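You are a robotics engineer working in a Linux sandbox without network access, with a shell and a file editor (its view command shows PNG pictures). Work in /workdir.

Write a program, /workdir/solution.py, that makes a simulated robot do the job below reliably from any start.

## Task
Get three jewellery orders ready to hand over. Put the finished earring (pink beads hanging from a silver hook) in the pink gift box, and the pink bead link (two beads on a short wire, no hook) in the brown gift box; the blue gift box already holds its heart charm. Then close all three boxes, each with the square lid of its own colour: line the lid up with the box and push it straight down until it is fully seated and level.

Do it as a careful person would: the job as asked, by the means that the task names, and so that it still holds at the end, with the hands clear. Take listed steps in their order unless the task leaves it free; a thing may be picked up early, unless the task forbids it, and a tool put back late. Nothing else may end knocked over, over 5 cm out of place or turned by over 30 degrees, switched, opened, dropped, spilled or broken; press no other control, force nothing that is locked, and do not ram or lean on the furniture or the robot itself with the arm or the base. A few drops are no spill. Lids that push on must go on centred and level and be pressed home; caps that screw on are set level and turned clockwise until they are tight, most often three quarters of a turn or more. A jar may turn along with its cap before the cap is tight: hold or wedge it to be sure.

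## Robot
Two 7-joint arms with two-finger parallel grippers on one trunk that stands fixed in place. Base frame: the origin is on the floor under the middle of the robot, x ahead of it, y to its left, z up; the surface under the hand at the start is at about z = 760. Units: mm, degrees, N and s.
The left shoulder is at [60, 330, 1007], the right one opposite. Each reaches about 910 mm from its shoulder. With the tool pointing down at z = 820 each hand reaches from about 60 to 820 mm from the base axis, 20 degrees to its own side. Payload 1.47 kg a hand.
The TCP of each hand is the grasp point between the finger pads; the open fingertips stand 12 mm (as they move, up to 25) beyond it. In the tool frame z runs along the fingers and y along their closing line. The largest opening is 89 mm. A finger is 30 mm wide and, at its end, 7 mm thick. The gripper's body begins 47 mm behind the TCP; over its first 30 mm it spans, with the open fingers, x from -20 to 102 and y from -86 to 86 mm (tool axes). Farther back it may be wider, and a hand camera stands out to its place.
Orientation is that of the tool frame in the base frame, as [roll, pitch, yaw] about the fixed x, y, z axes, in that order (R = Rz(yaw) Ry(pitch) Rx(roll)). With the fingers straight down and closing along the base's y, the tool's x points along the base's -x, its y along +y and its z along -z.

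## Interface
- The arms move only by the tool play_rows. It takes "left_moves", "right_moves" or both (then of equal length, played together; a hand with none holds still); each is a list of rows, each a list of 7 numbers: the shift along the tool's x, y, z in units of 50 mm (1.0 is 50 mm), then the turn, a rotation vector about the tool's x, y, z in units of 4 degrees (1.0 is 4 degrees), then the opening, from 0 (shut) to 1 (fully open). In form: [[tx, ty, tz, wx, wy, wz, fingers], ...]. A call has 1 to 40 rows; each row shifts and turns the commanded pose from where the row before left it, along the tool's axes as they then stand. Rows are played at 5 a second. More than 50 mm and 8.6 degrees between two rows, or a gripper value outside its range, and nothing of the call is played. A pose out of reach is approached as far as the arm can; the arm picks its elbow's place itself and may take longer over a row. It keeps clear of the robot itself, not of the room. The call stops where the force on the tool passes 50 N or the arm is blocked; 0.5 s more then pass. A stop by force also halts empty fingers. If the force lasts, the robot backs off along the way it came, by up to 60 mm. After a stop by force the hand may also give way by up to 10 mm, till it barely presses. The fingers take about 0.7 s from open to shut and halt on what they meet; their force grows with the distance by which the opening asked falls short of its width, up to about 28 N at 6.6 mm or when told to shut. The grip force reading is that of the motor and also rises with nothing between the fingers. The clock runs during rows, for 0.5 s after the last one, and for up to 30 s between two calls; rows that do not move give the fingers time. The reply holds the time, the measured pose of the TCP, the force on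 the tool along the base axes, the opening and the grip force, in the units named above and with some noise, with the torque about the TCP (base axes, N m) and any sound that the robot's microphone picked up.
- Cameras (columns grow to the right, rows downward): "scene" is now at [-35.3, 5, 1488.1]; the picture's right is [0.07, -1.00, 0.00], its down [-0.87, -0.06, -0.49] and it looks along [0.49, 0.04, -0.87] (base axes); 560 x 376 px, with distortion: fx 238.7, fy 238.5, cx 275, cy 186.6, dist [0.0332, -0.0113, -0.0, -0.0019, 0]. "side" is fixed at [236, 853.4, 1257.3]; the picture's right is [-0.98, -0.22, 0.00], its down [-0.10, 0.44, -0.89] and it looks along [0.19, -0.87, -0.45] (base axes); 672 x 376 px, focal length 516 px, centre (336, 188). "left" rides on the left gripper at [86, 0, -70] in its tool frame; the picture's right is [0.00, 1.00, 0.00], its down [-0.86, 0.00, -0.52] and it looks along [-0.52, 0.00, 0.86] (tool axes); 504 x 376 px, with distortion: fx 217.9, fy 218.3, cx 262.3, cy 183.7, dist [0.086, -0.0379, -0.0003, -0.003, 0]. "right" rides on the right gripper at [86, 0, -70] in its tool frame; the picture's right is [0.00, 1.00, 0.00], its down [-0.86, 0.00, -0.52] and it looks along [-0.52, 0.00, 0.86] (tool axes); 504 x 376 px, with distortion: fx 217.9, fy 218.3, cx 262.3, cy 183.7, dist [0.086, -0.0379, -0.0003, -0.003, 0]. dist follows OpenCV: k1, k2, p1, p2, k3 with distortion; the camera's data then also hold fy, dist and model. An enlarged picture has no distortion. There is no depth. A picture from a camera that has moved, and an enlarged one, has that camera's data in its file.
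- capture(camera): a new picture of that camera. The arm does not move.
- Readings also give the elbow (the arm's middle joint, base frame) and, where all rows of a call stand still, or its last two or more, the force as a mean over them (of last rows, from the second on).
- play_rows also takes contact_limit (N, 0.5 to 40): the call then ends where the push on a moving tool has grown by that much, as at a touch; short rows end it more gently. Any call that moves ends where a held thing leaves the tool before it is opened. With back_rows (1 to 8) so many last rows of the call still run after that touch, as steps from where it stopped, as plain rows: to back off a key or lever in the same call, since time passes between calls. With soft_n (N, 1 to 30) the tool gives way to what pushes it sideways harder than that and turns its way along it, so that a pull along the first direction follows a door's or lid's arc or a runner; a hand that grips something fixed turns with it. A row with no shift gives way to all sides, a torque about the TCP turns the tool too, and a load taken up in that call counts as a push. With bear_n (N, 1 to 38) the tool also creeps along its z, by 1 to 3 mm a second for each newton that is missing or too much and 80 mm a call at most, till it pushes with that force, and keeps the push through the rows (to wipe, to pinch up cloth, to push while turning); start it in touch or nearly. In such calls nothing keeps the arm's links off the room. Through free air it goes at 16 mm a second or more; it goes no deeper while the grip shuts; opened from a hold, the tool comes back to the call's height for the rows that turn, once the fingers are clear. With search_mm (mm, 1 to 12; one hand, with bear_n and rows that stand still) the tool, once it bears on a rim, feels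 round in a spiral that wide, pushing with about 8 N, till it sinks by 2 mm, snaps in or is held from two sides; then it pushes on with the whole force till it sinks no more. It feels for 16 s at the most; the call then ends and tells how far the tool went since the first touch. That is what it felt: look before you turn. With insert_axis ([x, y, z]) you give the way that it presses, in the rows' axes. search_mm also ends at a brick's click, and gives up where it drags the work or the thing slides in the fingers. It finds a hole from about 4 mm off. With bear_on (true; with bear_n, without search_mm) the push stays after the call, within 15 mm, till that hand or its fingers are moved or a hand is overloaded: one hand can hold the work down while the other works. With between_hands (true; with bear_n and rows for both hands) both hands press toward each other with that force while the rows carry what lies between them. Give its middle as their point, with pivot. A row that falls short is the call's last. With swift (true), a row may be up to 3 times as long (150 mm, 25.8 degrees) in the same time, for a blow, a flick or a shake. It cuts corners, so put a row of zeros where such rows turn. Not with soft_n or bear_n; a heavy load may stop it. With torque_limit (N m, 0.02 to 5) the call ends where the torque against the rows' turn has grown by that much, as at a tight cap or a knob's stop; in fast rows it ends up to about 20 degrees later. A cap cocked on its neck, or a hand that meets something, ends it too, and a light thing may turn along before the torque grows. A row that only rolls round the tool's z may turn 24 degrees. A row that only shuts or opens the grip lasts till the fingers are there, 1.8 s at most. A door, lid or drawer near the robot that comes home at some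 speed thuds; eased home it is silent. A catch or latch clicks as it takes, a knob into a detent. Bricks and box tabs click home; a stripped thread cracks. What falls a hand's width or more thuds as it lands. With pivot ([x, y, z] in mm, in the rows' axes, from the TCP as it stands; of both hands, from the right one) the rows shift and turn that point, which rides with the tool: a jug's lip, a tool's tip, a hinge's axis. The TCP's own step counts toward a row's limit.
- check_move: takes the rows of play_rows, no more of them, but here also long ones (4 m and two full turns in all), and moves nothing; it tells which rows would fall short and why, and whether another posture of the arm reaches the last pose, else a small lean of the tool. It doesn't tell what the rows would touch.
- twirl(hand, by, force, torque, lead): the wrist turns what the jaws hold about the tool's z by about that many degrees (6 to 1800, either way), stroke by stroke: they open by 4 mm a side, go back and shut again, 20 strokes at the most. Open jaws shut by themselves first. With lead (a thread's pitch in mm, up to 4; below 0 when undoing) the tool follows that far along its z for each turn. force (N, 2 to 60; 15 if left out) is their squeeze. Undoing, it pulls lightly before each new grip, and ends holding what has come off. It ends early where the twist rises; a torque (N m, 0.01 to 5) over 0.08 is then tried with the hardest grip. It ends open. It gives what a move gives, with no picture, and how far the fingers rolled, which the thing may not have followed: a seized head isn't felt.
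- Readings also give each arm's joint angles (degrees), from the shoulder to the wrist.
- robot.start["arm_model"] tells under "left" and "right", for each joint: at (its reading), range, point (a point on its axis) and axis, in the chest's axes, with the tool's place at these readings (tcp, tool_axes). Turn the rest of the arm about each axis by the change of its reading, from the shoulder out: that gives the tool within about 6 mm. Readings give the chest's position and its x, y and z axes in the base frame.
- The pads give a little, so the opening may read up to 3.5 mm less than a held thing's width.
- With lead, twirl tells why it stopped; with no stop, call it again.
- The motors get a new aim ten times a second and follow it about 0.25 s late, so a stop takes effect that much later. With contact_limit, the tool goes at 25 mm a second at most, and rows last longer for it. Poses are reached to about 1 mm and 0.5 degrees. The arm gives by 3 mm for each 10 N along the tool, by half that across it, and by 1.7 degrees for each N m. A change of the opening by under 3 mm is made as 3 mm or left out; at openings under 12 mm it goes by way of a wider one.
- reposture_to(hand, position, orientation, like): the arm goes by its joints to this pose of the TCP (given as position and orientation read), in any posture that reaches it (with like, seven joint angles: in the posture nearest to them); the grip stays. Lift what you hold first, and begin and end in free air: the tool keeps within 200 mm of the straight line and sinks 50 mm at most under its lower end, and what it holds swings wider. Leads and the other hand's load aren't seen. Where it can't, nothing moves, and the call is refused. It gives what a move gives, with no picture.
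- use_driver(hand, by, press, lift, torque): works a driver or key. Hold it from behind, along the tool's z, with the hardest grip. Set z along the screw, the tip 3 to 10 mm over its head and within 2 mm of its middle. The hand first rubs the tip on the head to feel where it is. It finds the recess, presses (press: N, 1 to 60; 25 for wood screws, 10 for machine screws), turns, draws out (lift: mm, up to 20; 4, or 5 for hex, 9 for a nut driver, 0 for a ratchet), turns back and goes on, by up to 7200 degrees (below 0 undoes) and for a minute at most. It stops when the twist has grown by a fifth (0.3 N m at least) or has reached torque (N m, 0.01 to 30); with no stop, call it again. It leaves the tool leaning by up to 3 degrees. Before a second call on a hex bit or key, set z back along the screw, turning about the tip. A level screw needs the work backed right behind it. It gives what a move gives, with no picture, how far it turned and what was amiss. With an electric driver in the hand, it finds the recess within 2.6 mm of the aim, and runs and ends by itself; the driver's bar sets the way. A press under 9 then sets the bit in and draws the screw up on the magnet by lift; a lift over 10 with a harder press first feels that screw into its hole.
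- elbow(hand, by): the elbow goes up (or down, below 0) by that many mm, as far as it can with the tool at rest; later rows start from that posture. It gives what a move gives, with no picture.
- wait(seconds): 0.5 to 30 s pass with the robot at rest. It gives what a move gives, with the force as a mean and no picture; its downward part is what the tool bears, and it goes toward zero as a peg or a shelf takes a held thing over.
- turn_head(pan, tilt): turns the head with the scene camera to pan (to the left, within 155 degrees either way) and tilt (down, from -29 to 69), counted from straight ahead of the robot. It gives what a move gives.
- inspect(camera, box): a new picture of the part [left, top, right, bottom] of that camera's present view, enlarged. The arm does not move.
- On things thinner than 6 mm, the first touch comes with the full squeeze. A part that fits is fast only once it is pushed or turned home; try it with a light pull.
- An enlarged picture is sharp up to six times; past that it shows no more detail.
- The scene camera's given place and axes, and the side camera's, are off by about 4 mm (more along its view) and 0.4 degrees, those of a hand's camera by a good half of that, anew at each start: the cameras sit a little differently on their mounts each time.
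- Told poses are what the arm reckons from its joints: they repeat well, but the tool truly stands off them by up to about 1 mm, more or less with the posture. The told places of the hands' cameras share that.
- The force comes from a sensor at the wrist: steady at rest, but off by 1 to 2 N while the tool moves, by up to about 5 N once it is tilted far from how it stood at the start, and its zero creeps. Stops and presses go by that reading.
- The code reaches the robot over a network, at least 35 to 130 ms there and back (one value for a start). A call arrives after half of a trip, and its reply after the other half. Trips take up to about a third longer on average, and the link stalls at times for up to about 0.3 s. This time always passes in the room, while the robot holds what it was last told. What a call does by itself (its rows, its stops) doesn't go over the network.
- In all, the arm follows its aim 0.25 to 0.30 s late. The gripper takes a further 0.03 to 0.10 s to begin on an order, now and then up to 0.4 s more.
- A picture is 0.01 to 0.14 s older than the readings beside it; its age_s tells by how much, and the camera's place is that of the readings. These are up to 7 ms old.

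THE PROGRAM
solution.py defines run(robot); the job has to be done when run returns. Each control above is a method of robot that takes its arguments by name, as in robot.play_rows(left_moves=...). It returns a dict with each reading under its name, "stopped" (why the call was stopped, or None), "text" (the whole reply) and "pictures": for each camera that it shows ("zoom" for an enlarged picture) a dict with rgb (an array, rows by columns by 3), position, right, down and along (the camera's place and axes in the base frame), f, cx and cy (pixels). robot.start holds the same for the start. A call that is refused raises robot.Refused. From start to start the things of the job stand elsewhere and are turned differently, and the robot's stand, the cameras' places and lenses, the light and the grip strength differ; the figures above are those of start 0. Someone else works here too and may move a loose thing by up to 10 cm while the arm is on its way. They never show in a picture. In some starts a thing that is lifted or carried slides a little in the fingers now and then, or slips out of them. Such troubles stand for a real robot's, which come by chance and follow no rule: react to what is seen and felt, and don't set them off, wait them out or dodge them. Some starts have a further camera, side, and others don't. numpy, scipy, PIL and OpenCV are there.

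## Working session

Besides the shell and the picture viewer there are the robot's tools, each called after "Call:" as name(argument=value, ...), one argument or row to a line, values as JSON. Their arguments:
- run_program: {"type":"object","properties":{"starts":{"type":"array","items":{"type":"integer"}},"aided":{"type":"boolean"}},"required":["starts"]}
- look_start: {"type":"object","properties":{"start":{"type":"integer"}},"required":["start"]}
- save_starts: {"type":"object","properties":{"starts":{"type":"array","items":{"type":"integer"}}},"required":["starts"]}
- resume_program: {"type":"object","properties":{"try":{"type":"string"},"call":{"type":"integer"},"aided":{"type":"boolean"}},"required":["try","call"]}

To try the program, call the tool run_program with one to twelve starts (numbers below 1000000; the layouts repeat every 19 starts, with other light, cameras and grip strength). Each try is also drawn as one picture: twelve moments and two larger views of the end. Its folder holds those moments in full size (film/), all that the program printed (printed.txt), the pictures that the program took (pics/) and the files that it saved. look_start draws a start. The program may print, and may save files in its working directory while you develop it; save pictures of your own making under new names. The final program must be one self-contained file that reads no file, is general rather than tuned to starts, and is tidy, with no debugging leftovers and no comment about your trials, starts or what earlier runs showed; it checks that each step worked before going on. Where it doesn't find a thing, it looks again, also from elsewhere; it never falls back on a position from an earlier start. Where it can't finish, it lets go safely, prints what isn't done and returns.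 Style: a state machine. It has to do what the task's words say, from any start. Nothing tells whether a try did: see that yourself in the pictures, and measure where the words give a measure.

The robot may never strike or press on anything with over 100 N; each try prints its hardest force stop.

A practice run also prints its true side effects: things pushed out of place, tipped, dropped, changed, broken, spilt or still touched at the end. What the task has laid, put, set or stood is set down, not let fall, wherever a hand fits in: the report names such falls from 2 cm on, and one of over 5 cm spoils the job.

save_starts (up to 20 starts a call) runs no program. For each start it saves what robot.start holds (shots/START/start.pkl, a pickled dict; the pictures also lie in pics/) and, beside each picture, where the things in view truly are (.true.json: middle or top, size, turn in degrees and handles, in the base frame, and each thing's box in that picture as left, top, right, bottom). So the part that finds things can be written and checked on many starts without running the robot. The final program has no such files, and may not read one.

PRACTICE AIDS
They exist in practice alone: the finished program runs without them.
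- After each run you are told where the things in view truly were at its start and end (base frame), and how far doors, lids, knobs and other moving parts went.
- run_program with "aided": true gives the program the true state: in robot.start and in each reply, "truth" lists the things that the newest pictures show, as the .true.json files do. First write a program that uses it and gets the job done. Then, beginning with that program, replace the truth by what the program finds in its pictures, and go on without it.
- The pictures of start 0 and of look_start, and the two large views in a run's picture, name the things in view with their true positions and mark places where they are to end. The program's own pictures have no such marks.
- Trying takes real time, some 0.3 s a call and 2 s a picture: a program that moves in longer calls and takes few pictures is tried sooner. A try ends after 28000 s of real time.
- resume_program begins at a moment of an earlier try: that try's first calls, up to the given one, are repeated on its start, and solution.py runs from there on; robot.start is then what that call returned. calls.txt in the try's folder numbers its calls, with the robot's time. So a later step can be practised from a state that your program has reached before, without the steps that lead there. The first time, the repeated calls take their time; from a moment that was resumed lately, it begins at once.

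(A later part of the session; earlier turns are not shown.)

```bash
cd /workdir && cat build.sh && wc -l vision.py control.py && cat control.py
```

```text
#!/bin/bash
# ./build.sh dev | final
cd /workdir
if [ "$1" = final ]; then cat vision.py control.py > solution.py; else cat vision.py control.py debug.py $2 > solution.py; fi
cat vision.py control.py > prog.py
python3 -m py_compile solution.py && wc -l solution.py
  540 vision.py
  811 control.py
 1351 total


# -------------------------------------------------------------------- the arms
# A hand's pose is upright here: z up from the TCP, y along the closing line and
# x away from the hand camera. TOOL turns that into the robot's own tool frame.
TOOL = Pose(np.zeros(3), Rotation.from_euler("y", 180, degrees=True))
FULL_OPENING = 88.8
FINGER_HALF, FINGER_THICK, FINGER_THICK_ABOVE = 15.0, 7.2, 12.4
ARM_LENGTH, WRIST_OFFSET, HAND_LENGTH = 640.0, 76.0, 247.0
MOST_LEAN = 25.0
PARK_JOINTS = [-136, 65, 137, 130, -39, 104, -124]  # a posture from which the whole bench is open
AIM_STEPS = np.array([1, 1, 1, 0.5, 0.5, 0.5])      # the arm's resolution in place and turn
CRUISE, LOOK = TABLE + 170, TABLE + 75      # TCP heights for long moves and for close looks


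class Setback(Exception):
    """A step did not work out. It may name the state from which to try again at once."""

    def __init__(self, what, resume=None):
        super().__init__(what)
        self.resume = resume


def finger_reach(opening):
    """How far the fingertips stand beyond the TCP; they swing on 55 mm links."""
    return np.sqrt(55.0 ** 2 - (opening / 2 - 9.0) ** 2) - 29.7


def finger_outline(pose, view):
    """The edges of the open fingertips that the hand camera sees against the bench."""
    x, z = -FINGER_HALF, -finger_reach(FULL_OPENING)
    edges = []
    for side in (1, -1):
        pad, back = side * (FULL_OPENING / 2 + 1.1), side * (FULL_OPENING / 2 + FINGER_THICK)
        edges += [((x, back - 4.8 * side, z), (x, back - 1.2 * side, z), (-1, 0, -1)),
                  ((x, back, z + 1), (x, back, z + 15), (0, side, 0)),
                  ((x + 4, pad, z), (-x - 4, pad, z), (0, -side, 0))]
    return np.array(edges, float)


class Arm:
    def __init__(self, robot, name):
        self.robot, self.name = robot, name
        self.side = 1 if name == "left" else -1
        self.shoulder = np.array([60.0, 330.0 * self.side, 1007.0])
        self.reading = robot.start
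        self.asked = FULL_OPENING
        self.lens = robot.start["pictures"][name]
        self.mount = self.pose.inverse() * told_camera(self.lens)
        self.grey = View(self.lens).grey
        self.match = 0.62           # the fit that a new calibration has to beat
        self.parked = False

    @property
    def pose(self):
        turn = Rotation.from_euler("xyz", self.reading[self.name + "_orientation"], degrees=True)
        return Pose(np.array(self.reading[self.name + "_position"], float), turn) * TOOL

    @property
    def opening(self):
        return self.reading[self.name + "_opening"]

    @property
    def squeeze(self):
        return self.reading[self.name + "_grasp_force"]

    @property
    def tips(self):
        return self.pose.apply(-finger_reach(self.opening) * UP)

    # Reach
    def lean(self, point):
        """The least outward lean of the hand that brings the TCP to this point."""
        angles = np.radians(np.arange(0, 60, 0.25))
        out = (apart(point, self.shoulder) - HAND_LENGTH * np.sin(angles)
               - WRIST_OFFSET * np.cos(angles))
        up = (point[2] - self.shoulder[2] + HAND_LENGTH * np.cos(angles)
              - WRIST_OFFSET * np.sin(angles))
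        return float(np.degrees(min(angles[np.hypot(out, up) <= ARM_LENGTH], default=np.pi / 2)))

    def reaches(self, point, lean=MOST_LEAN):
        return (self.lean(at_height(point, TABLE + 40)) <= lean
                and apart(point, self.shoulder) > 150)

    def azimuth(self, point):
        return np.degrees(np.arctan2(point[1] - self.shoulder[1], point[0] - self.shoulder[0]))

    def stance(self, point, yaw, below=0.0):
        """The most upright pose that has the spot so far below the TCP at this point."""
        across = np.cross(heading(self.azimuth(point)), UP)
        lean = Rotation.from_rotvec(across * self.lean(point + below * UP), degrees=True)
        turn = lean * Rotation.from_euler("z", yaw, degrees=True)
        return Pose(point + turn.apply(below * UP), turn)

    def yaw_for(self, point, yaw, period):
        """Of the yaws a period apart, the first that the wrist can take at this point."""
        least = self.azimuth(point) + 20 * self.side
        return least + self.side * (self.side * (yaw - least) % period)

    # Motion
    def coordinates(self, pose):
        """Place, lean and yaw, with the yaw counted the way that the wrist can turn."""
        up = pose.r.apply(UP)
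        lean = np.cross(UP, up) / np.sinc(np.arccos(min(up[2], 1.0)) / np.pi)
        yaw = Pose(pose.p, Rotation.from_rotvec(-lean) * pose.r).yaw
        middle = self.azimuth(pose.p) + 130 * self.side
        return np.array([*pose.p, *np.degrees(lean[:2]), middle + wrap(yaw - middle)])

    @staticmethod
    def pose_at(coordinates):
        lean = Rotation.from_rotvec([*coordinates[3:5], 0], degrees=True)
        return Pose(coordinates[:3], lean * Rotation.from_euler("z", coordinates[5], degrees=True))

    def play(self, rows, **options):
        self.parked = False
        for first in range(0, len(rows), 40):
            batch = [[*map(float, row), self.asked / FULL_OPENING] for row in rows[first:][:40]]
            self.reading = self.robot.play_rows(**{self.name + "_moves": batch}, **options)
            if self.reading["stopped"]:
                break
        return self.reading["stopped"]

    def move(self, *waypoints, step=40.0, **options):
        """Straight lines from where the hand is; tells why it was stopped, if it was."""
        stations = [self.coordinates(pose) for pose in (self.pose, *waypoints)]
        path = stations[:1]
        for a, b in zip(stations, stations[1:]):
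            count = max(np.linalg.norm((b - a)[:3]) / step, np.linalg.norm((b - a)[3:]) / 7.5)
            path += list(np.linspace(a, b, int(count) + 2)[1:])
        poses = [self.pose_at(station) * TOOL for station in path]
        steps = [a.inverse() * b for a, b in zip(poses, poses[1:])]
        return self.play([[*s.p / 50, *s.r.as_rotvec(degrees=True) / 4] for s in steps], **options)

    def miss(self, target):
        error = target.inverse() * self.pose
        return np.linalg.norm(error.p), np.degrees(error.r.magnitude())

    def go(self, *waypoints, step=40.0):
        """Move through free air, and make sure that the hand got there."""
        for path in (waypoints, waypoints[-1:]):
            stopped = self.move(*path, step=step)
            if stopped:
                raise Setback(f"the {self.name} arm was stopped: {stopped}")
            if max(self.miss(waypoints[-1])) < 3.0:
                return
        raise Setback(f"the {self.name} arm fell short of its aim")

    def above(self, pose, height):
        return self.stance(at_height(pose.p, height), self.coordinates(pose)[5])

    def travel(self, target, height, step=40.0):
        """Go to a pose, crossing the bench with the TCP no lower than this height."""
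        path = [self.above(pose, height) for pose in (self.pose, target) if pose.p[2] < height - 3]
        self.go(*path, target, step=step)

    def hover(self, point, yaw, height=LOOK, beyond=0.0, step=40.0):
        """Stand over a point, or so far beyond it that the camera has a free view."""
        target = self.stance(at_height(point, height) + beyond * heading(yaw), yaw)
        self.travel(target, CRUISE if self.parked else height, step)

    def settle(self, target, points):
        """Bring points of the hand right over where the target has them.

        The arm takes its aim in coarse steps, so a lean of up to a degree makes up the rest.
        Its joints have some play, so it comes in from above each time.
        """
        def miss(pose):
            return np.abs((target.inverse() * pose).apply(points) - points)[:, :2].max()

        near, leans = (-1, 0, 1), (-2, -1, 0, 1, 2)
        trims = np.array(list(product(near, near, [0], leans, leans, [0])))
        for tolerance in np.linspace(0.35, 0.7, 8):
            if miss(self.pose) < tolerance:
                return
            here = self.coordinates(self.pose)
            nearest = np.round((self.coordinates(target) - here) / AIM_STEPS)
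            poses = [self.pose_at(here + (nearest + trim) * AIM_STEPS) for trim in trims]
            costs = [miss(pose) for pose in poses] + 0.025 * (trims[:, 3:] ** 2).sum(1)
            best = poses[np.argmin(costs)]
            self.go(best.moved(6 * UP), best, step=2)

    def touch(self, target, force=3.0, step=2.0):
        """Move gently toward a pose; tells whether something was met on the way."""
        return bool(self.move(target, step=step, contact_limit=force))

    def grip(self, opening, sink=0.0, aside=0.0):
        self.asked = opening
        self.play([[0, aside / 50, sink / 50, 0, 0, 0]] + [[0] * 6] * (4 if sink or aside else 1))

    def park(self):
        """Take the arm out of the head camera's view and the other arm's way."""
        if self.parked:
            return
        if self.pose.p[2] < CRUISE:
            self.move(self.above(self.pose, CRUISE))
        self.asked = FULL_OPENING
        place = Pose.level([300, 500 * self.side, 1060], 45 * self.side)
        if self.pose.p[2] < 1000:
            self.move(self.above(self.pose.moved(0.4 * (place.p - self.pose.p)), 1000))
        try:
            self.reading = self.robot.reposture_to(
                hand=self.name, position=place.p.tolist(), like=PARK_JOINTS,
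                orientation=(place * TOOL).r.as_euler("xyz", degrees=True).tolist())
        except self.robot.Refused:
            self.move(place)
        self.parked = True

    # Sight
    def picture_of(self, points):
        """An enlarged view from the hand camera, just wide enough for these points."""
        camera = self.pose * self.mount
        local = camera.inverse().apply(points)
        pixels = (self.lens["f"] * local[:, :2] / np.maximum(local[:, 2:], 20)
                  + [self.lens["cx"], self.lens["cy"]])
        whole = np.array(self.lens["rgb"].shape[1::-1])
        low, high = np.clip([pixels.min(0) - 6, pixels.max(0) + 6], 0, whole)
        size = whole * max(0.17, *((high - low) / whole))
        corner = np.clip((low + high - size) / 2, 0, whole - size)
        reply = self.robot.inspect(camera=self.name, box=[int(n) for n in (*corner, *corner + size)])
        return View(reply["pictures"]["zoom"], camera, self.grey)

    def calibrate(self):
        """Put the camera where its view of the open fingertips says that it is."""
        hand = self.pose
        view = self.picture_of(hand.apply(block(FINGER_HALF, 58, -15, 5)))
        fit = fit_edges(view, hand, finger_outline, dark_edge, (7, 4, 2, 1, 0.7), SHIFT)
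        if fit.share > self.match:
            self.mount = self.mount.moved(hand.r.inv().apply(hand.p - fit.pose.p))
            self.match = fit.share

    def look(self, points):
        """A view of these points that is blind where the fingers are in the way."""
        if self.match < 0.85 and self.opening > FULL_OPENING - 1:
            self.calibrate()
        z = -finger_reach(self.opening)
        fingers = [block(FINGER_HALF + 1, thick / 2 + 1, z + start - 1, z + 60)
                   + [0, side * (self.opening + thick) / 2, 0] for side in (1, -1)
                   for thick, start in ((FINGER_THICK, 0), (FINGER_THICK_ABOVE, 17), (50, 40))]
        return self.picture_of(points).without(*map(self.pose.apply, fingers))

    def look_around(self, point, radius):
        return self.look(at_height(point, TABLE) + block(radius, radius, 0, 10))


# --------------------------------------------------------------------- the job
BENCH = np.array([170.0, -620.0]), np.array([880.0, 660.0])
ORDERS = {"earring": "pink", "link": "brown"}
TRIES = 8                       # setbacks that one step may have before it is given up
BEAD_FLATS = 6.2                # the most that the fingers read on the beads' flat faces
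LID_OPENING = 81.0
LID_GRIP = 72.9                 # a light grip: a squeezed lid is too narrow for its box
PRESS = 12.0


class State(Enum):
    SURVEY = auto()
    SEARCH = auto()
    CHOOSE = auto()
    FIND_JEWEL = auto()
    PICK_JEWEL = auto()
    PUT_JEWEL = auto()
    CHECK_JEWEL = auto()
    FIND_DROPPED = auto()
    FIND_LID = auto()
    PICK_LID = auto()
    ALIGN_LID = auto()
    PUSH_LID = auto()
    PRESS_LID = auto()
    CHECK_LID = auto()
    RECOVER = auto()
    FINISH = auto()


@dataclass
class Load:
    """What a hand holds: its pose in the hand, and where it lay."""
    in_hand: Pose
    lay_at: Pose


class Job:
    def __init__(self, robot):
        self.robot = robot
        self.arms = [Arm(robot, "left"), Arm(robot, "right")]
        self.todo = [*ORDERS, *HUES]            # two pieces to pack, then three boxes to close
        self.given_up = []
        self.setbacks = 0                       # of the present step, as are the next two
        self.false_leads, self.failed_grasps = [], []
        self.boxes, self.lids, self.leads = {}, {}, []      # the overview of the bench
        self.clutter = None
        self.box = self.lid = self.jewel = self.view = None     # seen from close by
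        self.load = self.lost_at = None

    def run(self):
        state = State.SURVEY
        while state is not State.FINISH:
            try:
                state = getattr(self, state.name.lower())()
            except Exception as trouble:
                state = self.after_setback(trouble)
        self.finish()

    def after_setback(self, trouble):
        print(f"{self.step}: {trouble}")
        self.setbacks += 1
        if self.setbacks > TRIES + 1:
            return State.FINISH
        if isinstance(trouble, Setback) and trouble.resume and self.setbacks % 4:
            return trouble.resume
        return State.RECOVER

    @property
    def step(self):
        return self.todo[0]

    @property
    def colour(self):
        return ORDERS.get(self.step, self.step)

    def next_step(self):
        self.todo.pop(0)
        self.setbacks, self.false_leads, self.failed_grasps = 0, [], []
        return State.CHOOSE

    def take_arm(self, source, goal):
        """Work with the arm that best reaches both places, or at least the first."""
        self.arm = min(self.arms, key=lambda arm: (
            not arm.reaches(source), max(apart(arm.shoulder, p) for p in (source, goal))))
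        for arm in self.arms:
            if arm is not self.arm:
                arm.park()

    # The overview
    def note(self, view, low, high, close):
        """Add what a view shows of the things that are still needed."""
        for colour, box in find_boxes(view, low, high, close)[::-1]:
            if colour:
< truncated lines 349-517 >
...is_wanted(jewel):
                        return jewel
        return seen

    def take_or_leave(self):
        """The sighted piece is taken up, unless it has fallen into its own box."""
        self.box = self.boxes[self.colour]
        return State.CHECK_JEWEL if self.in_own_box(self.jewel) else State.PICK_JEWEL

    def find_jewel(self):
        lead = max(self.open_leads(), key=lambda lead: lead.score + 0.1 * (lead.kind == self.step))
        self.take_arm(lead.pose.p, self.boxes[self.colour].p)
        self.jewel = self.sight_jewel(lead.pose, LOOK + 25, 35)
        if self.jewel and self.is_wanted(self.jewel):
            return self.take_or_leave()
        self.false_leads.append(lead.pose.p)
        if self.jewel or self.setbacks:
            return State.CHOOSE
        raise Setback("it is not where the head camera saw it")

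    def find_dropped(self):
        """Look from two sides at the place where the piece left the fingers."""
        self.arm.go(self.arm.above(self.arm.pose, LOOK + 25))
        self.arm.asked = FULL_OPENING
        for yaw in (0, 90):
            self.jewel = self.sight_jewel(Pose.level(self.lost_at, yaw), LOOK + 25, 60)
            if self.jewel and self.is_wanted(self.jewel):
                return self.take_or_leave()
        return State.SURVEY

    def surroundings(self):
        """The clutter and the boxes round the sighted beads, and the height they may lie at."""
        beads = self.jewel.pose
        stem = 6.0 * (self.step == "earring")
        own = beads.apply(block(8 + stem, 4.5, -3, 3) + [stem, 0, 0])
        boxes = [box for _, box in find_boxes(self.view, beads.p - 100, beads.p + 100, True)]
        view = self.view.without(own, *(box.apply(BOX_SOLID) for box in boxes))
        clutter = Clutter(view, beads.p - 45, beads.p + 45, 0.5)
        clutter.layer = cv2.GaussianBlur(clutter.layer, (0, 0), 2.0)
        flanks = [clutter.at(beads.apply(patch(9, y, y + 4))).sum() for y in (-9, 5)]
        on_top = min(flanks) > 12 and len(self.failed_grasps) % 2 == 0
        if on_top:                      # the beads lie on a thing, and the fingers may stand on it
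            clutter.layer[:] = 0
        if on_top or len(self.failed_grasps) > 2:
            return clutter, boxes, 6.0
        inside = any(outside(box, BOX_HALF, beads.p) < 0 for box in boxes)
        return clutter, boxes, 2.2 + BOX_WALL * inside

    def plan_grasp(self):
        """Where the fingertips come down round the beads, clear of all that lies near.

        Gives their middle, the hand's yaw, the opening, and how high they may be met.
        """
        beads = self.jewel.pose
        yaw = self.arm.yaw_for(beads.p, beads.yaw, 180)
        clutter, boxes, leeway = self.surroundings()
        options = []
        for opening, turn in product((18.0, 13.0), range(-30, 31, 10)):
            stance = self.arm.stance(beads.p, yaw + turn, finger_reach(opening))
            soles, shanks = (stance.r.apply(patch(FINGER_HALF, -half, half))
                             for half in (opening / 2 + 7, opening / 2 + 13))
            play = opening / 2 - BEAD_RADIUS - 2.0 - 6 * abs(np.sin(np.radians(turn)))
            for along, across in product(range(-14, 15, 2), (-play, 0, play)[:3 * (play > 0)]):
                shift = stance.r.apply([along, across, 0])
                centre = beads.p + shift
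                lifted = -(soles + shift)[:, 2].min()
                walls = sum(np.count_nonzero(np.abs(outside(box, BOX_HALF, centre + shanks)) < 3)
                            for box in boxes)
                cost = (clutter.at(centre + soles).sum() + (along / 7) ** 4 + (turn / 12) ** 2
                        + 0.4 * across ** 2 + 0.8 * (18 - opening) + 3 * lifted ** 2 + 3 * walls
                        + sum(40 for failed in self.failed_grasps if apart(failed, centre) < 4))
                options.append((cost, centre, yaw + turn, opening, leeway - soles[:, 2].min()))
        return min(options, key=lambda option: option[0])[1:]

    def pick_jewel(self):
        arm, point = self.arm, self.jewel.pose.p
        self.jewel = self.sight_jewel(self.jewel.pose, LOOK - 10, 25)
        if self.jewel is None or apart(self.jewel.pose.p, point) > 8:
            raise Setback("the beads are gone")
        centre, yaw, opening, leeway = self.plan_grasp()
        self.failed_grasps.append(centre)
        down = arm.stance(at_height(centre, TABLE), yaw, finger_reach(opening))
        arm.grip(opening)
        arm.go(down.moved(40 * UP))
        met = arm.touch(down.moved(8 * UP), step=5) or arm.touch(down.moved(-4 * UP), 2.5, 1.0)
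        if not met or arm.tips[2] > TABLE + leeway:
            raise Setback("the fingers did not get down to the beads")
        slope_across = abs(down.r.apply([0, 1.0, 0])[2])
        arm.grip(0.0, sink=(opening / 2 - BEAD_RADIUS) * slope_across)
        for aside in (3.0, -3.0, 3.0):
            if arm.opening > BEAD_FLATS:    # held by their corners they may roll out of the grip
                arm.grip(14.0, aside=aside)
                arm.grip(0.0)
        if not 3.5 < arm.opening < 6.9:
            arm.grip(opening)
            raise Setback("the fingers did not close on the beads")
        self.failed_grasps.pop()
        self.load = Load(arm.pose.inverse() * self.jewel.pose, self.jewel.pose)
        self.leads = [lead for lead in self.leads if apart(lead.pose.p, point) > 30]
        arm.go(arm.pose.moved(20 * UP), step=6)
        return State.PUT_JEWEL

    def put_jewel(self):
        """Lay the piece on the floor of its box; a hook that props it up is drawn flat."""
        arm = self.arm
        hook = 1.0 if self.step == "earring" else 0.0
        self.approach_box(RIM + 10 + 22 * hook + finger_reach(0), beyond=0)
        draw = -14 * self.load.in_hand.r.apply([hook, 0, 0])[0]
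        end = np.clip(0.8 * draw - self.load.in_hand.p[0], -14, 14)
        spot = self.box.apply([np.clip(end - draw, -15, 15), 0, 0])
        down = arm.stance(at_height(spot, TABLE + BOX_WALL), self.box.yaw, finger_reach(0))
        arm.go(down.moved((arm.tips[2] - TABLE) * UP), step=15)
        if not arm.touch(down.moved(6 * UP), step=4):
            arm.touch(down.moved(-3 * UP), step=1)
        if TABLE + 6 < arm.tips[2] < RIM - 4:
            arm.move(arm.pose.moved(draw * heading(self.box.yaw)), step=1.5, bear_n=3)
            arm.touch(arm.pose.moved((TABLE - 1 - arm.tips[2]) * UP), step=1.5)
        if arm.tips[2] > RIM - 4:
            raise Setback("the fingers did not get down into the box")
        self.let_go(15.0)
        return State.CHECK_JEWEL

    def check_jewel(self):
        for turn in (0, 90):
            self.arm.hover(self.box.p, self.arm.yaw_for(self.box.p, self.box.yaw + turn, 180),
                           LOOK + 10, beyond=60)
            view = self.arm.look(self.box.apply(1.3 * BOX_SOLID))
            jewels = find_jewels(view, self.box.p - 55, self.box.p + 55, 0.5, 0.35)
            for _, box in find_boxes(view, self.box.p - 70, self.box.p + 70, True, [self.box]):
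                if apart(box.p, self.box.p) < 40 and any(
                        outside(box, BOX_HALF - 3, jewel.pose.p) < 0 for jewel in jewels):
                    return self.next_step()
        self.false_leads.append(self.box.p)
        raise Setback("it is not to be seen in its box")

    # Lids
    def sight_lid(self, point, radius):
        view = self.arm.look_around(point, radius)
        return find_lid(view, self.colour, point - radius - 30, point + radius + 30, close=True)

    def find_lid(self):
        """Stand over the lid, in line with it, till two looks at it agree."""
        lid, last = self.lids[self.colour], None
        for _ in range(5):
            self.take_arm(lid.p, self.boxes[self.colour].p)
            roomy = self.roomy_yaw(self.lids[self.colour])
            yaw = roomy + wrap(lid.yaw - roomy, 90)
            raised = lid.p[2] > LID_LYING + 5
            self.arm.hover(lid.p, yaw, lid.p[2] + 63 - 12 * bool(last), beyond=60 * raised)
            lid = self.sight_lid(lid.p, 55) or self.sight_lid(lid.p, 150)
            if lid is None:
                break
            if apart(lid.p, self.lids[self.colour].p) > 20:
                self.lids[self.colour] = lid
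            elif last and apart(lid.p, last.p) < 1.0:
                self.lid = lid * Pose.level(np.zeros(3), 90 * round(wrap(yaw - lid.yaw) / 90))
                if abs(lid.p[2] - LID_SEATED) < 3 and lid.tilt < 5:
                    self.box = Pose.level(at_height(lid.p, RIM), self.lid.yaw)
                    return State.PRESS_LID
                return State.PICK_LID
            last = lid
        raise Setback("the lid is not where it was")

    def pick_lid(self):
        arm = self.arm
        grasp = self.lid if self.lid.tilt > 2 else Pose.level(self.lid.p, self.lid.yaw)
        down = grasp * Pose.level((finger_reach(2 * LID_HALF) + 2.5 - LID_HEIGHT) * UP, 0)
        lift = down.r.apply(UP)
        self.failed_grasps.append(down.p)
        arm.grip(LID_OPENING)
        arm.go(down.moved(35 * lift))
        if not arm.touch(down.moved(14 * lift), step=5):
            arm.touch(down, step=3)
        if arm.pose.p[2] > down.p[2] + 3:
            raise Setback("the fingers did not get down beside the lid")
        for tighter in range(3):
            arm.grip(LID_GRIP - tighter)
            if arm.squeeze > 0.6 and arm.opening < 2 * LID_HALF + 2:
                break
            arm.grip(LID_OPENING)
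        else:
            raise Setback("the fingers did not close on the lid alone")
        self.failed_grasps.pop()
        lying = self.lid.p[2] < LID_LYING + 2
        self.load = Load(arm.pose.inverse() * self.lid,
                         self.lid if lying else Pose.level(self.free_spot(), 0))
        del self.lids[self.colour]
        arm.go(arm.pose.moved(15 * UP), step=6)
        return State.ALIGN_LID

    def measure_held_lid(self):
        fit = fit_lid(self.view, self.held(), self.colour, FREE, self.arm.opening)
        if fit.share < 0.7:
            raise Setback("the lid is not to be seen in the hand")
        self.load.in_hand = self.arm.pose.inverse() * fit.pose
        return fit.pose

    def lid_has_shifted(self):
        """Whether the lid has left the place in the fingers where it was last measured."""
        held = self.held()
        fit = refit_lid(self.arm.look(held.apply(1.15 * LID_SOLID)), held, FREE, self.arm.opening)
        shift = np.abs(fit.pose.apply(LID_SOLID) - held.apply(LID_SOLID)).max()
        return fit.share < 0.75 or shift > 1.5

    def lid_over_box(self, gap):
        """The hand's pose that holds the lid level and in line, its edge so far over the rim."""
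        return self.box.moved((gap + LID_HEIGHT) * UP) * self.load.in_hand.inverse()

    def align_lid(self):
        arm = self.arm
        self.approach_box(RIM + 14 + LID_HEIGHT - self.load.in_hand.p[2], beyond=40)
        arm.go(self.lid_over_box(12), step=15)
        arm.go(self.lid_over_box(3), step=5)
        edge = self.load.in_hand.apply(block(BOX_HALF, BOX_HALF, -LID_HEIGHT, -LID_HEIGHT))
        arm.settle(self.lid_over_box(3), edge)
        if self.lid_has_shifted():
            raise Setback("the lid slid in the fingers", State.ALIGN_LID)
        return State.PUSH_LID

    def push_lid(self):
        """Slide the lid on. If it keeps catching, it is let go to centre itself under the press."""
        arm = self.arm
        if not (arm.touch(arm.pose.moved(-6 * UP), 4.0) or self.lid_has_shifted()):
            arm.touch(self.lid_over_box(LID_SEATED - RIM - LID_HEIGHT), 4.0)
        elif self.setbacks % 3 < 2:
            arm.go(arm.pose.moved(12 * UP), step=4)
            raise Setback("the lid caught on the rim", State.ALIGN_LID)
        self.let_go(LID_OPENING - 2)
        return State.PRESS_LID

    def press_lid(self):
        arm = self.arm
        down = arm.stance(at_height(self.box.p, LID_SEATED), self.box.yaw, finger_reach(0))
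        arm.grip(0.0)
        arm.go(down.moved(16 * UP))
        if not arm.touch(down.moved(-4 * UP), step=1.5):
            raise Setback("no lid is to be felt on the box")
        arm.play([[0] * 6] * 8, bear_n=PRESS)
        top = arm.tips[2] - FINGER_HALF * np.sin(np.radians(down.tilt))
        arm.move(down.moved(20 * UP), step=8)
        arm.asked = FULL_OPENING
        if top > LID_SEATED + 1.5:
            self.lids[self.colour] = Pose.level(at_height(self.box.p, top), self.box.yaw)
            raise Setback("the lid does not go home", State.FIND_LID)
        return State.CHECK_LID

    def check_lid(self):
        self.arm.hover(self.box.p, self.box.yaw, LOOK + 10, beyond=60)
        view = self.arm.look_around(self.box.p, 55)
        home = Pose.level(at_height(self.box.p, LID_SEATED), self.box.yaw)
        for width in (2 * LID_HALF, LID_GRIP):
            fit = fit_lid(view, home, self.colour, FREE, width)
            if fit.share > 0.8 and is_seated(fit.pose):
                return self.next_step()
        lid = find_lid(view, self.colour, home.p - 85, home.p + 85, close=True)
        if lid is None:
            raise Setback("the lid is not to be seen on its box")
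        if is_seated(lid):
            return self.next_step()
        self.lids[self.colour] = lid
        raise Setback("the lid is not seated", State.FIND_LID)

    # Trouble
    def set_down(self):
        """Lay what the hand may still hold on the bench."""
        arm, load = self.arm, self.load
        self.load = None
        spot = load.lay_at.p
        try:
            arm.hover(spot, arm.yaw_for(spot, (load.lay_at * load.in_hand.inverse()).yaw, 180),
                      RIM + 45, step=25)
        finally:
            arm.touch(arm.pose.moved((TABLE + 12 - arm.tips[2]) * UP), step=4)
            arm.touch(arm.pose.moved((TABLE + 1 - arm.tips[2]) * UP))

    def recover(self):
        arm = self.arm
        slipped = self.load and arm.opening < BEAD_RADIUS
        self.lost_at = at_height(arm.tips, TABLE)
        if self.load:
            self.set_down()
        if arm.opening < LID_OPENING - 3:
            arm.grip(arm.opening + 8)
        if self.setbacks >= TRIES:
            self.given_up += [step for step in self.todo if step in (self.step, self.colour)]
            self.todo = [self.step] + [step for step in self.todo if step not in self.given_up]
            self.next_step()
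        elif slipped:
            return State.FIND_DROPPED
        return State.SURVEY if self.todo else State.FINISH

    def finish(self):
        for arm in self.arms:
            with suppress(self.robot.Refused):
                arm.park()
        undone = self.given_up + self.todo
        for step in undone:
            print(f"Not done: the {step} is not in its box." if step in ORDERS
                  else f"Not done: the {step} box is not closed.")
        if not undone:
            print("Both pieces are packed and all three boxes are closed.")


def run(robot):
    Job(robot).run()
```

```bash
cd /workdir && sed -n 345,520p control.py
```

```text
            self.leads += [jewel for jewel in find_jewels(view, low, high, 1.0, 0.25)
                           if any(arm.reaches(jewel.pose.p) for arm in self.arms)]

    def ruled_out(self, point):
        return any(apart(point, spot) < 25 for spot in self.false_leads)

    def in_filled_box(self, point):
        return any(outside(self.boxes[colour], BOX_HALF + 3, point) < 0
                   for piece, colour in ORDERS.items()
                   if piece not in self.todo and colour in self.boxes)

    def open_leads(self):
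        """Places where the present piece may lie."""
        return [lead for lead in self.leads
                if not self.ruled_out(lead.pose.p) and not self.in_filled_box(lead.pose.p)]

    def has_leads(self):
        return self.colour in self.boxes and (
            self.open_leads() if self.step in ORDERS else self.colour in self.lids)

    def survey(self):
        for arm in self.arms:
            arm.park()
        self.robot.turn_head(pan=0, tilt=55)
        tiles = [self.robot.inspect(camera="scene", box=[u, v, u + 140, v + 94])["pictures"]["zoom"]
                 for v in (110, 185) for u in (80, 200, 320)]
        view = View.stitched(tiles)
        self.lids, self.leads = {}, []
        self.note(view, *BENCH, close=False)
        known = ([pose.apply(1.1 * BOX_SOLID) for pose in self.boxes.values()]
                 + [pose.apply(1.1 * LID_SOLID) for pose in self.lids.values()])
        self.clutter = Clutter(view.without(*known), *BENCH, 1.0)
        return State.CHOOSE

    def search(self):
        """Look over the bench with the hand cameras for what the head camera missed."""
        spots = [np.array([x, y, TABLE]) for y in (-130, -400, 130, 400) for x in (400, 650)]
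        if self.colour in self.boxes:
            spots.insert(0, self.boxes[self.colour].p)
        for spot in spots:
            self.take_arm(spot, spot)
            self.arm.hover(spot, self.arm.yaw_for(spot, 0, 1), CRUISE + 30, beyond=50)
            self.note(self.arm.look_around(spot, 150), spot - 190, spot + 190, close=True)
            if self.has_leads():
                return State.CHOOSE
        self.false_leads = []
        raise Setback("a thing is nowhere to be seen")

    def choose(self):
        if not self.todo:
            return State.FINISH
        if not self.has_leads():
            return State.SEARCH
        return State.FIND_JEWEL if self.step in ORDERS else State.FIND_LID

    def roomy_yaw(self, square):
        """The hand's yaw, in line with a box or lid, that leaves the fingers most room."""
        others = [pose for pose in (*self.boxes.values(), *self.lids.values())
                  if apart(pose.p, square.p) > 30]
        finger = patch(FINGER_HALF + 2, LID_HALF + 2, LID_OPENING / 2 + FINGER_THICK_ABOVE + 2)

        def crowding(yaw):
            points = Pose.level(square.p, yaw).apply(np.vstack([finger, -finger]))
            overlap = sum(np.maximum(-outside(pose, LID_HALF, points), 0).sum() for pose in others)
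            return max(0.0, overlap + self.clutter.at(points).sum() - 15)

        first = self.arm.yaw_for(square.p, square.yaw, 90)
        yaws = sorted((first, first + 90 * self.arm.side), key=crowding)
        return yaws[any(apart(failed, square.p) < 10 for failed in self.failed_grasps[-1:])
                    and len(self.failed_grasps) % 2]

    def free_spot(self):
        """A bare place that both hands reach, no nearer the bench's edge than the boxes are."""
        pad = patch(60, -60, 60)[::7]
        squares = [*self.boxes.values(), *self.lids.values()]
        edge = min(square.p[0] for square in squares)
        spots = [np.array([edge + x, y, TABLE])
                 for x in range(0, 241, 20) for y in range(-200, 201, 20)]
        spots = [spot for spot in spots if all(arm.reaches(spot, 5) for arm in self.arms)]
        return min(spots, key=lambda spot: self.clutter.at(spot + pad).sum() + sum(
            np.count_nonzero(outside(square, LID_HALF + 15, spot + pad) < 0) for square in squares))

    # Carrying
    def held(self):
        return self.arm.pose * self.load.in_hand

    def sight_box(self, expected, radius):
        """The box of the present colour near its last place, as the hand camera sees it now."""
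        point = expected.p
        lid = [self.held().apply(LID_SOLID)] if self.step in HUES else []
        self.view = self.arm.look(np.vstack([point + block(radius, radius, 0, 0), *lid]))
        if lid:
            lid = [self.measure_held_lid().apply(LID_SOLID)]
        elif self.arm.opening < BEAD_RADIUS:
            raise Setback("it slipped out of the fingers")
        others = [box for colour, box in self.boxes.items() if colour != self.colour]
        for colour, box in find_boxes(self.view.without(*lid), point - radius - 25,
                                      point + radius + 25, True, [expected]):
            if colour == self.colour or not (colour or any(apart(box.p, o.p) < 40 for o in others)):
                return box
        return None

    def scan_for_box(self, expected, yaw, height):
        for beyond in (40, 110, -30, 180):
            self.arm.hover(expected.p, yaw, height, beyond, step=25)
            box = self.sight_box(expected, 150)
            if box:
                return box
        del self.boxes[self.colour]
        raise Setback(f"the {self.colour} box is not where it was")

    def approach_box(self, height, beyond):
        """Stand over the box, in line with it, till two looks at it agree."""
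        box, last = self.boxes[self.colour], None
        for _ in range(6):
            if not self.arm.reaches(box.p, 12):
                self.load.lay_at = Pose.level(self.free_spot(), 0)
                raise Setback(f"the {self.colour} box is out of this hand's reach")
            roomy = self.roomy_yaw(self.boxes[self.colour])
            yaw = roomy + wrap(box.yaw - roomy, 90)
            self.arm.hover(box.p, yaw, height, beyond, step=25)
            box = self.sight_box(box, 50) or self.scan_for_box(box, yaw, height)
            if apart(box.p, self.boxes[self.colour].p) > 20:
                self.boxes[self.colour] = Pose.level(at_height(box.p, RIM), box.yaw)
            elif last and apart(box.p, last.p) < 0.8:
                self.box = Pose.level(box.p, yaw + wrap(box.yaw - yaw, 90))
                return
            last = box
        raise Setback(f"the {self.colour} box can't be measured")

    def let_go(self, opening):
        self.arm.grip(opening)
        self.load = None
        self.arm.go(self.arm.pose.moved(25 * UP), self.arm.above(self.arm.pose, LOOK + 10), step=15)
        self.arm.asked = FULL_OPENING

    # Jewellery
    def in_own_box(self, jewel):
        box = self.boxes[self.colour]
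        return outside(box, BOX_HALF, jewel.pose.p) < 0 and not self.ruled_out(box.p)

    def is_wanted(self, jewel):
        only_one_left = self.step == "link" and not self.given_up
        return (jewel.kind == self.step or self.in_own_box(jewel)
                or only_one_left and not self.in_filled_box(jewel.pose.p))

    def sight_jewel(self, place, height, radius):
        """The pair of beads near a place; among loose beads it has to be a very clear one.

        Near a box, whose wall may hide them, a second look comes from right above.
        """
        point, seen = place.p, None
        near_box = any(apart(box.p, point) < radius + 60 for box in self.boxes.values())
        for beyond in (0, 65)[:1 + near_box]:
            self.arm.hover(point, self.arm.yaw_for(point, place.yaw, 180), height, beyond)
            self.view = self.arm.look_around(point, 75 if near_box else radius + 15)
            jewels = find_jewels(self.view, point - radius - 25, point + radius + 25, 0.5, 0.2)
            for jewel in jewels:
                crowded = len(jewels) > 1 or len(jewel.wire) > 2500
                least = 0.56 if crowded else 0.5 if jewel.kind == "link" else 0.3
                if jewel.score > least and apart(jewel.pose.p, point) < radius:
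                    seen = jewel
                    if self.is_wanted(jewel):
                        return jewel
        return seen

    def take_or_leave(self):
        """The sighted piece is taken up, unless it has fallen into its own box."""
        self.box = self.boxes[self.colour]
        return State.CHECK_JEWEL if self.in_own_box(self.jewel) else State.PICK_JEWEL

    def find_jewel(self):
        lead = max(self.open_leads(), key=lambda lead: lead.score + 0.1 * (lead.kind == self.step))
        self.take_arm(lead.pose.p, self.boxes[self.colour].p)
        self.jewel = self.sight_jewel(lead.pose, LOOK + 25, 35)
        if self.jewel and self.is_wanted(self.jewel):
```

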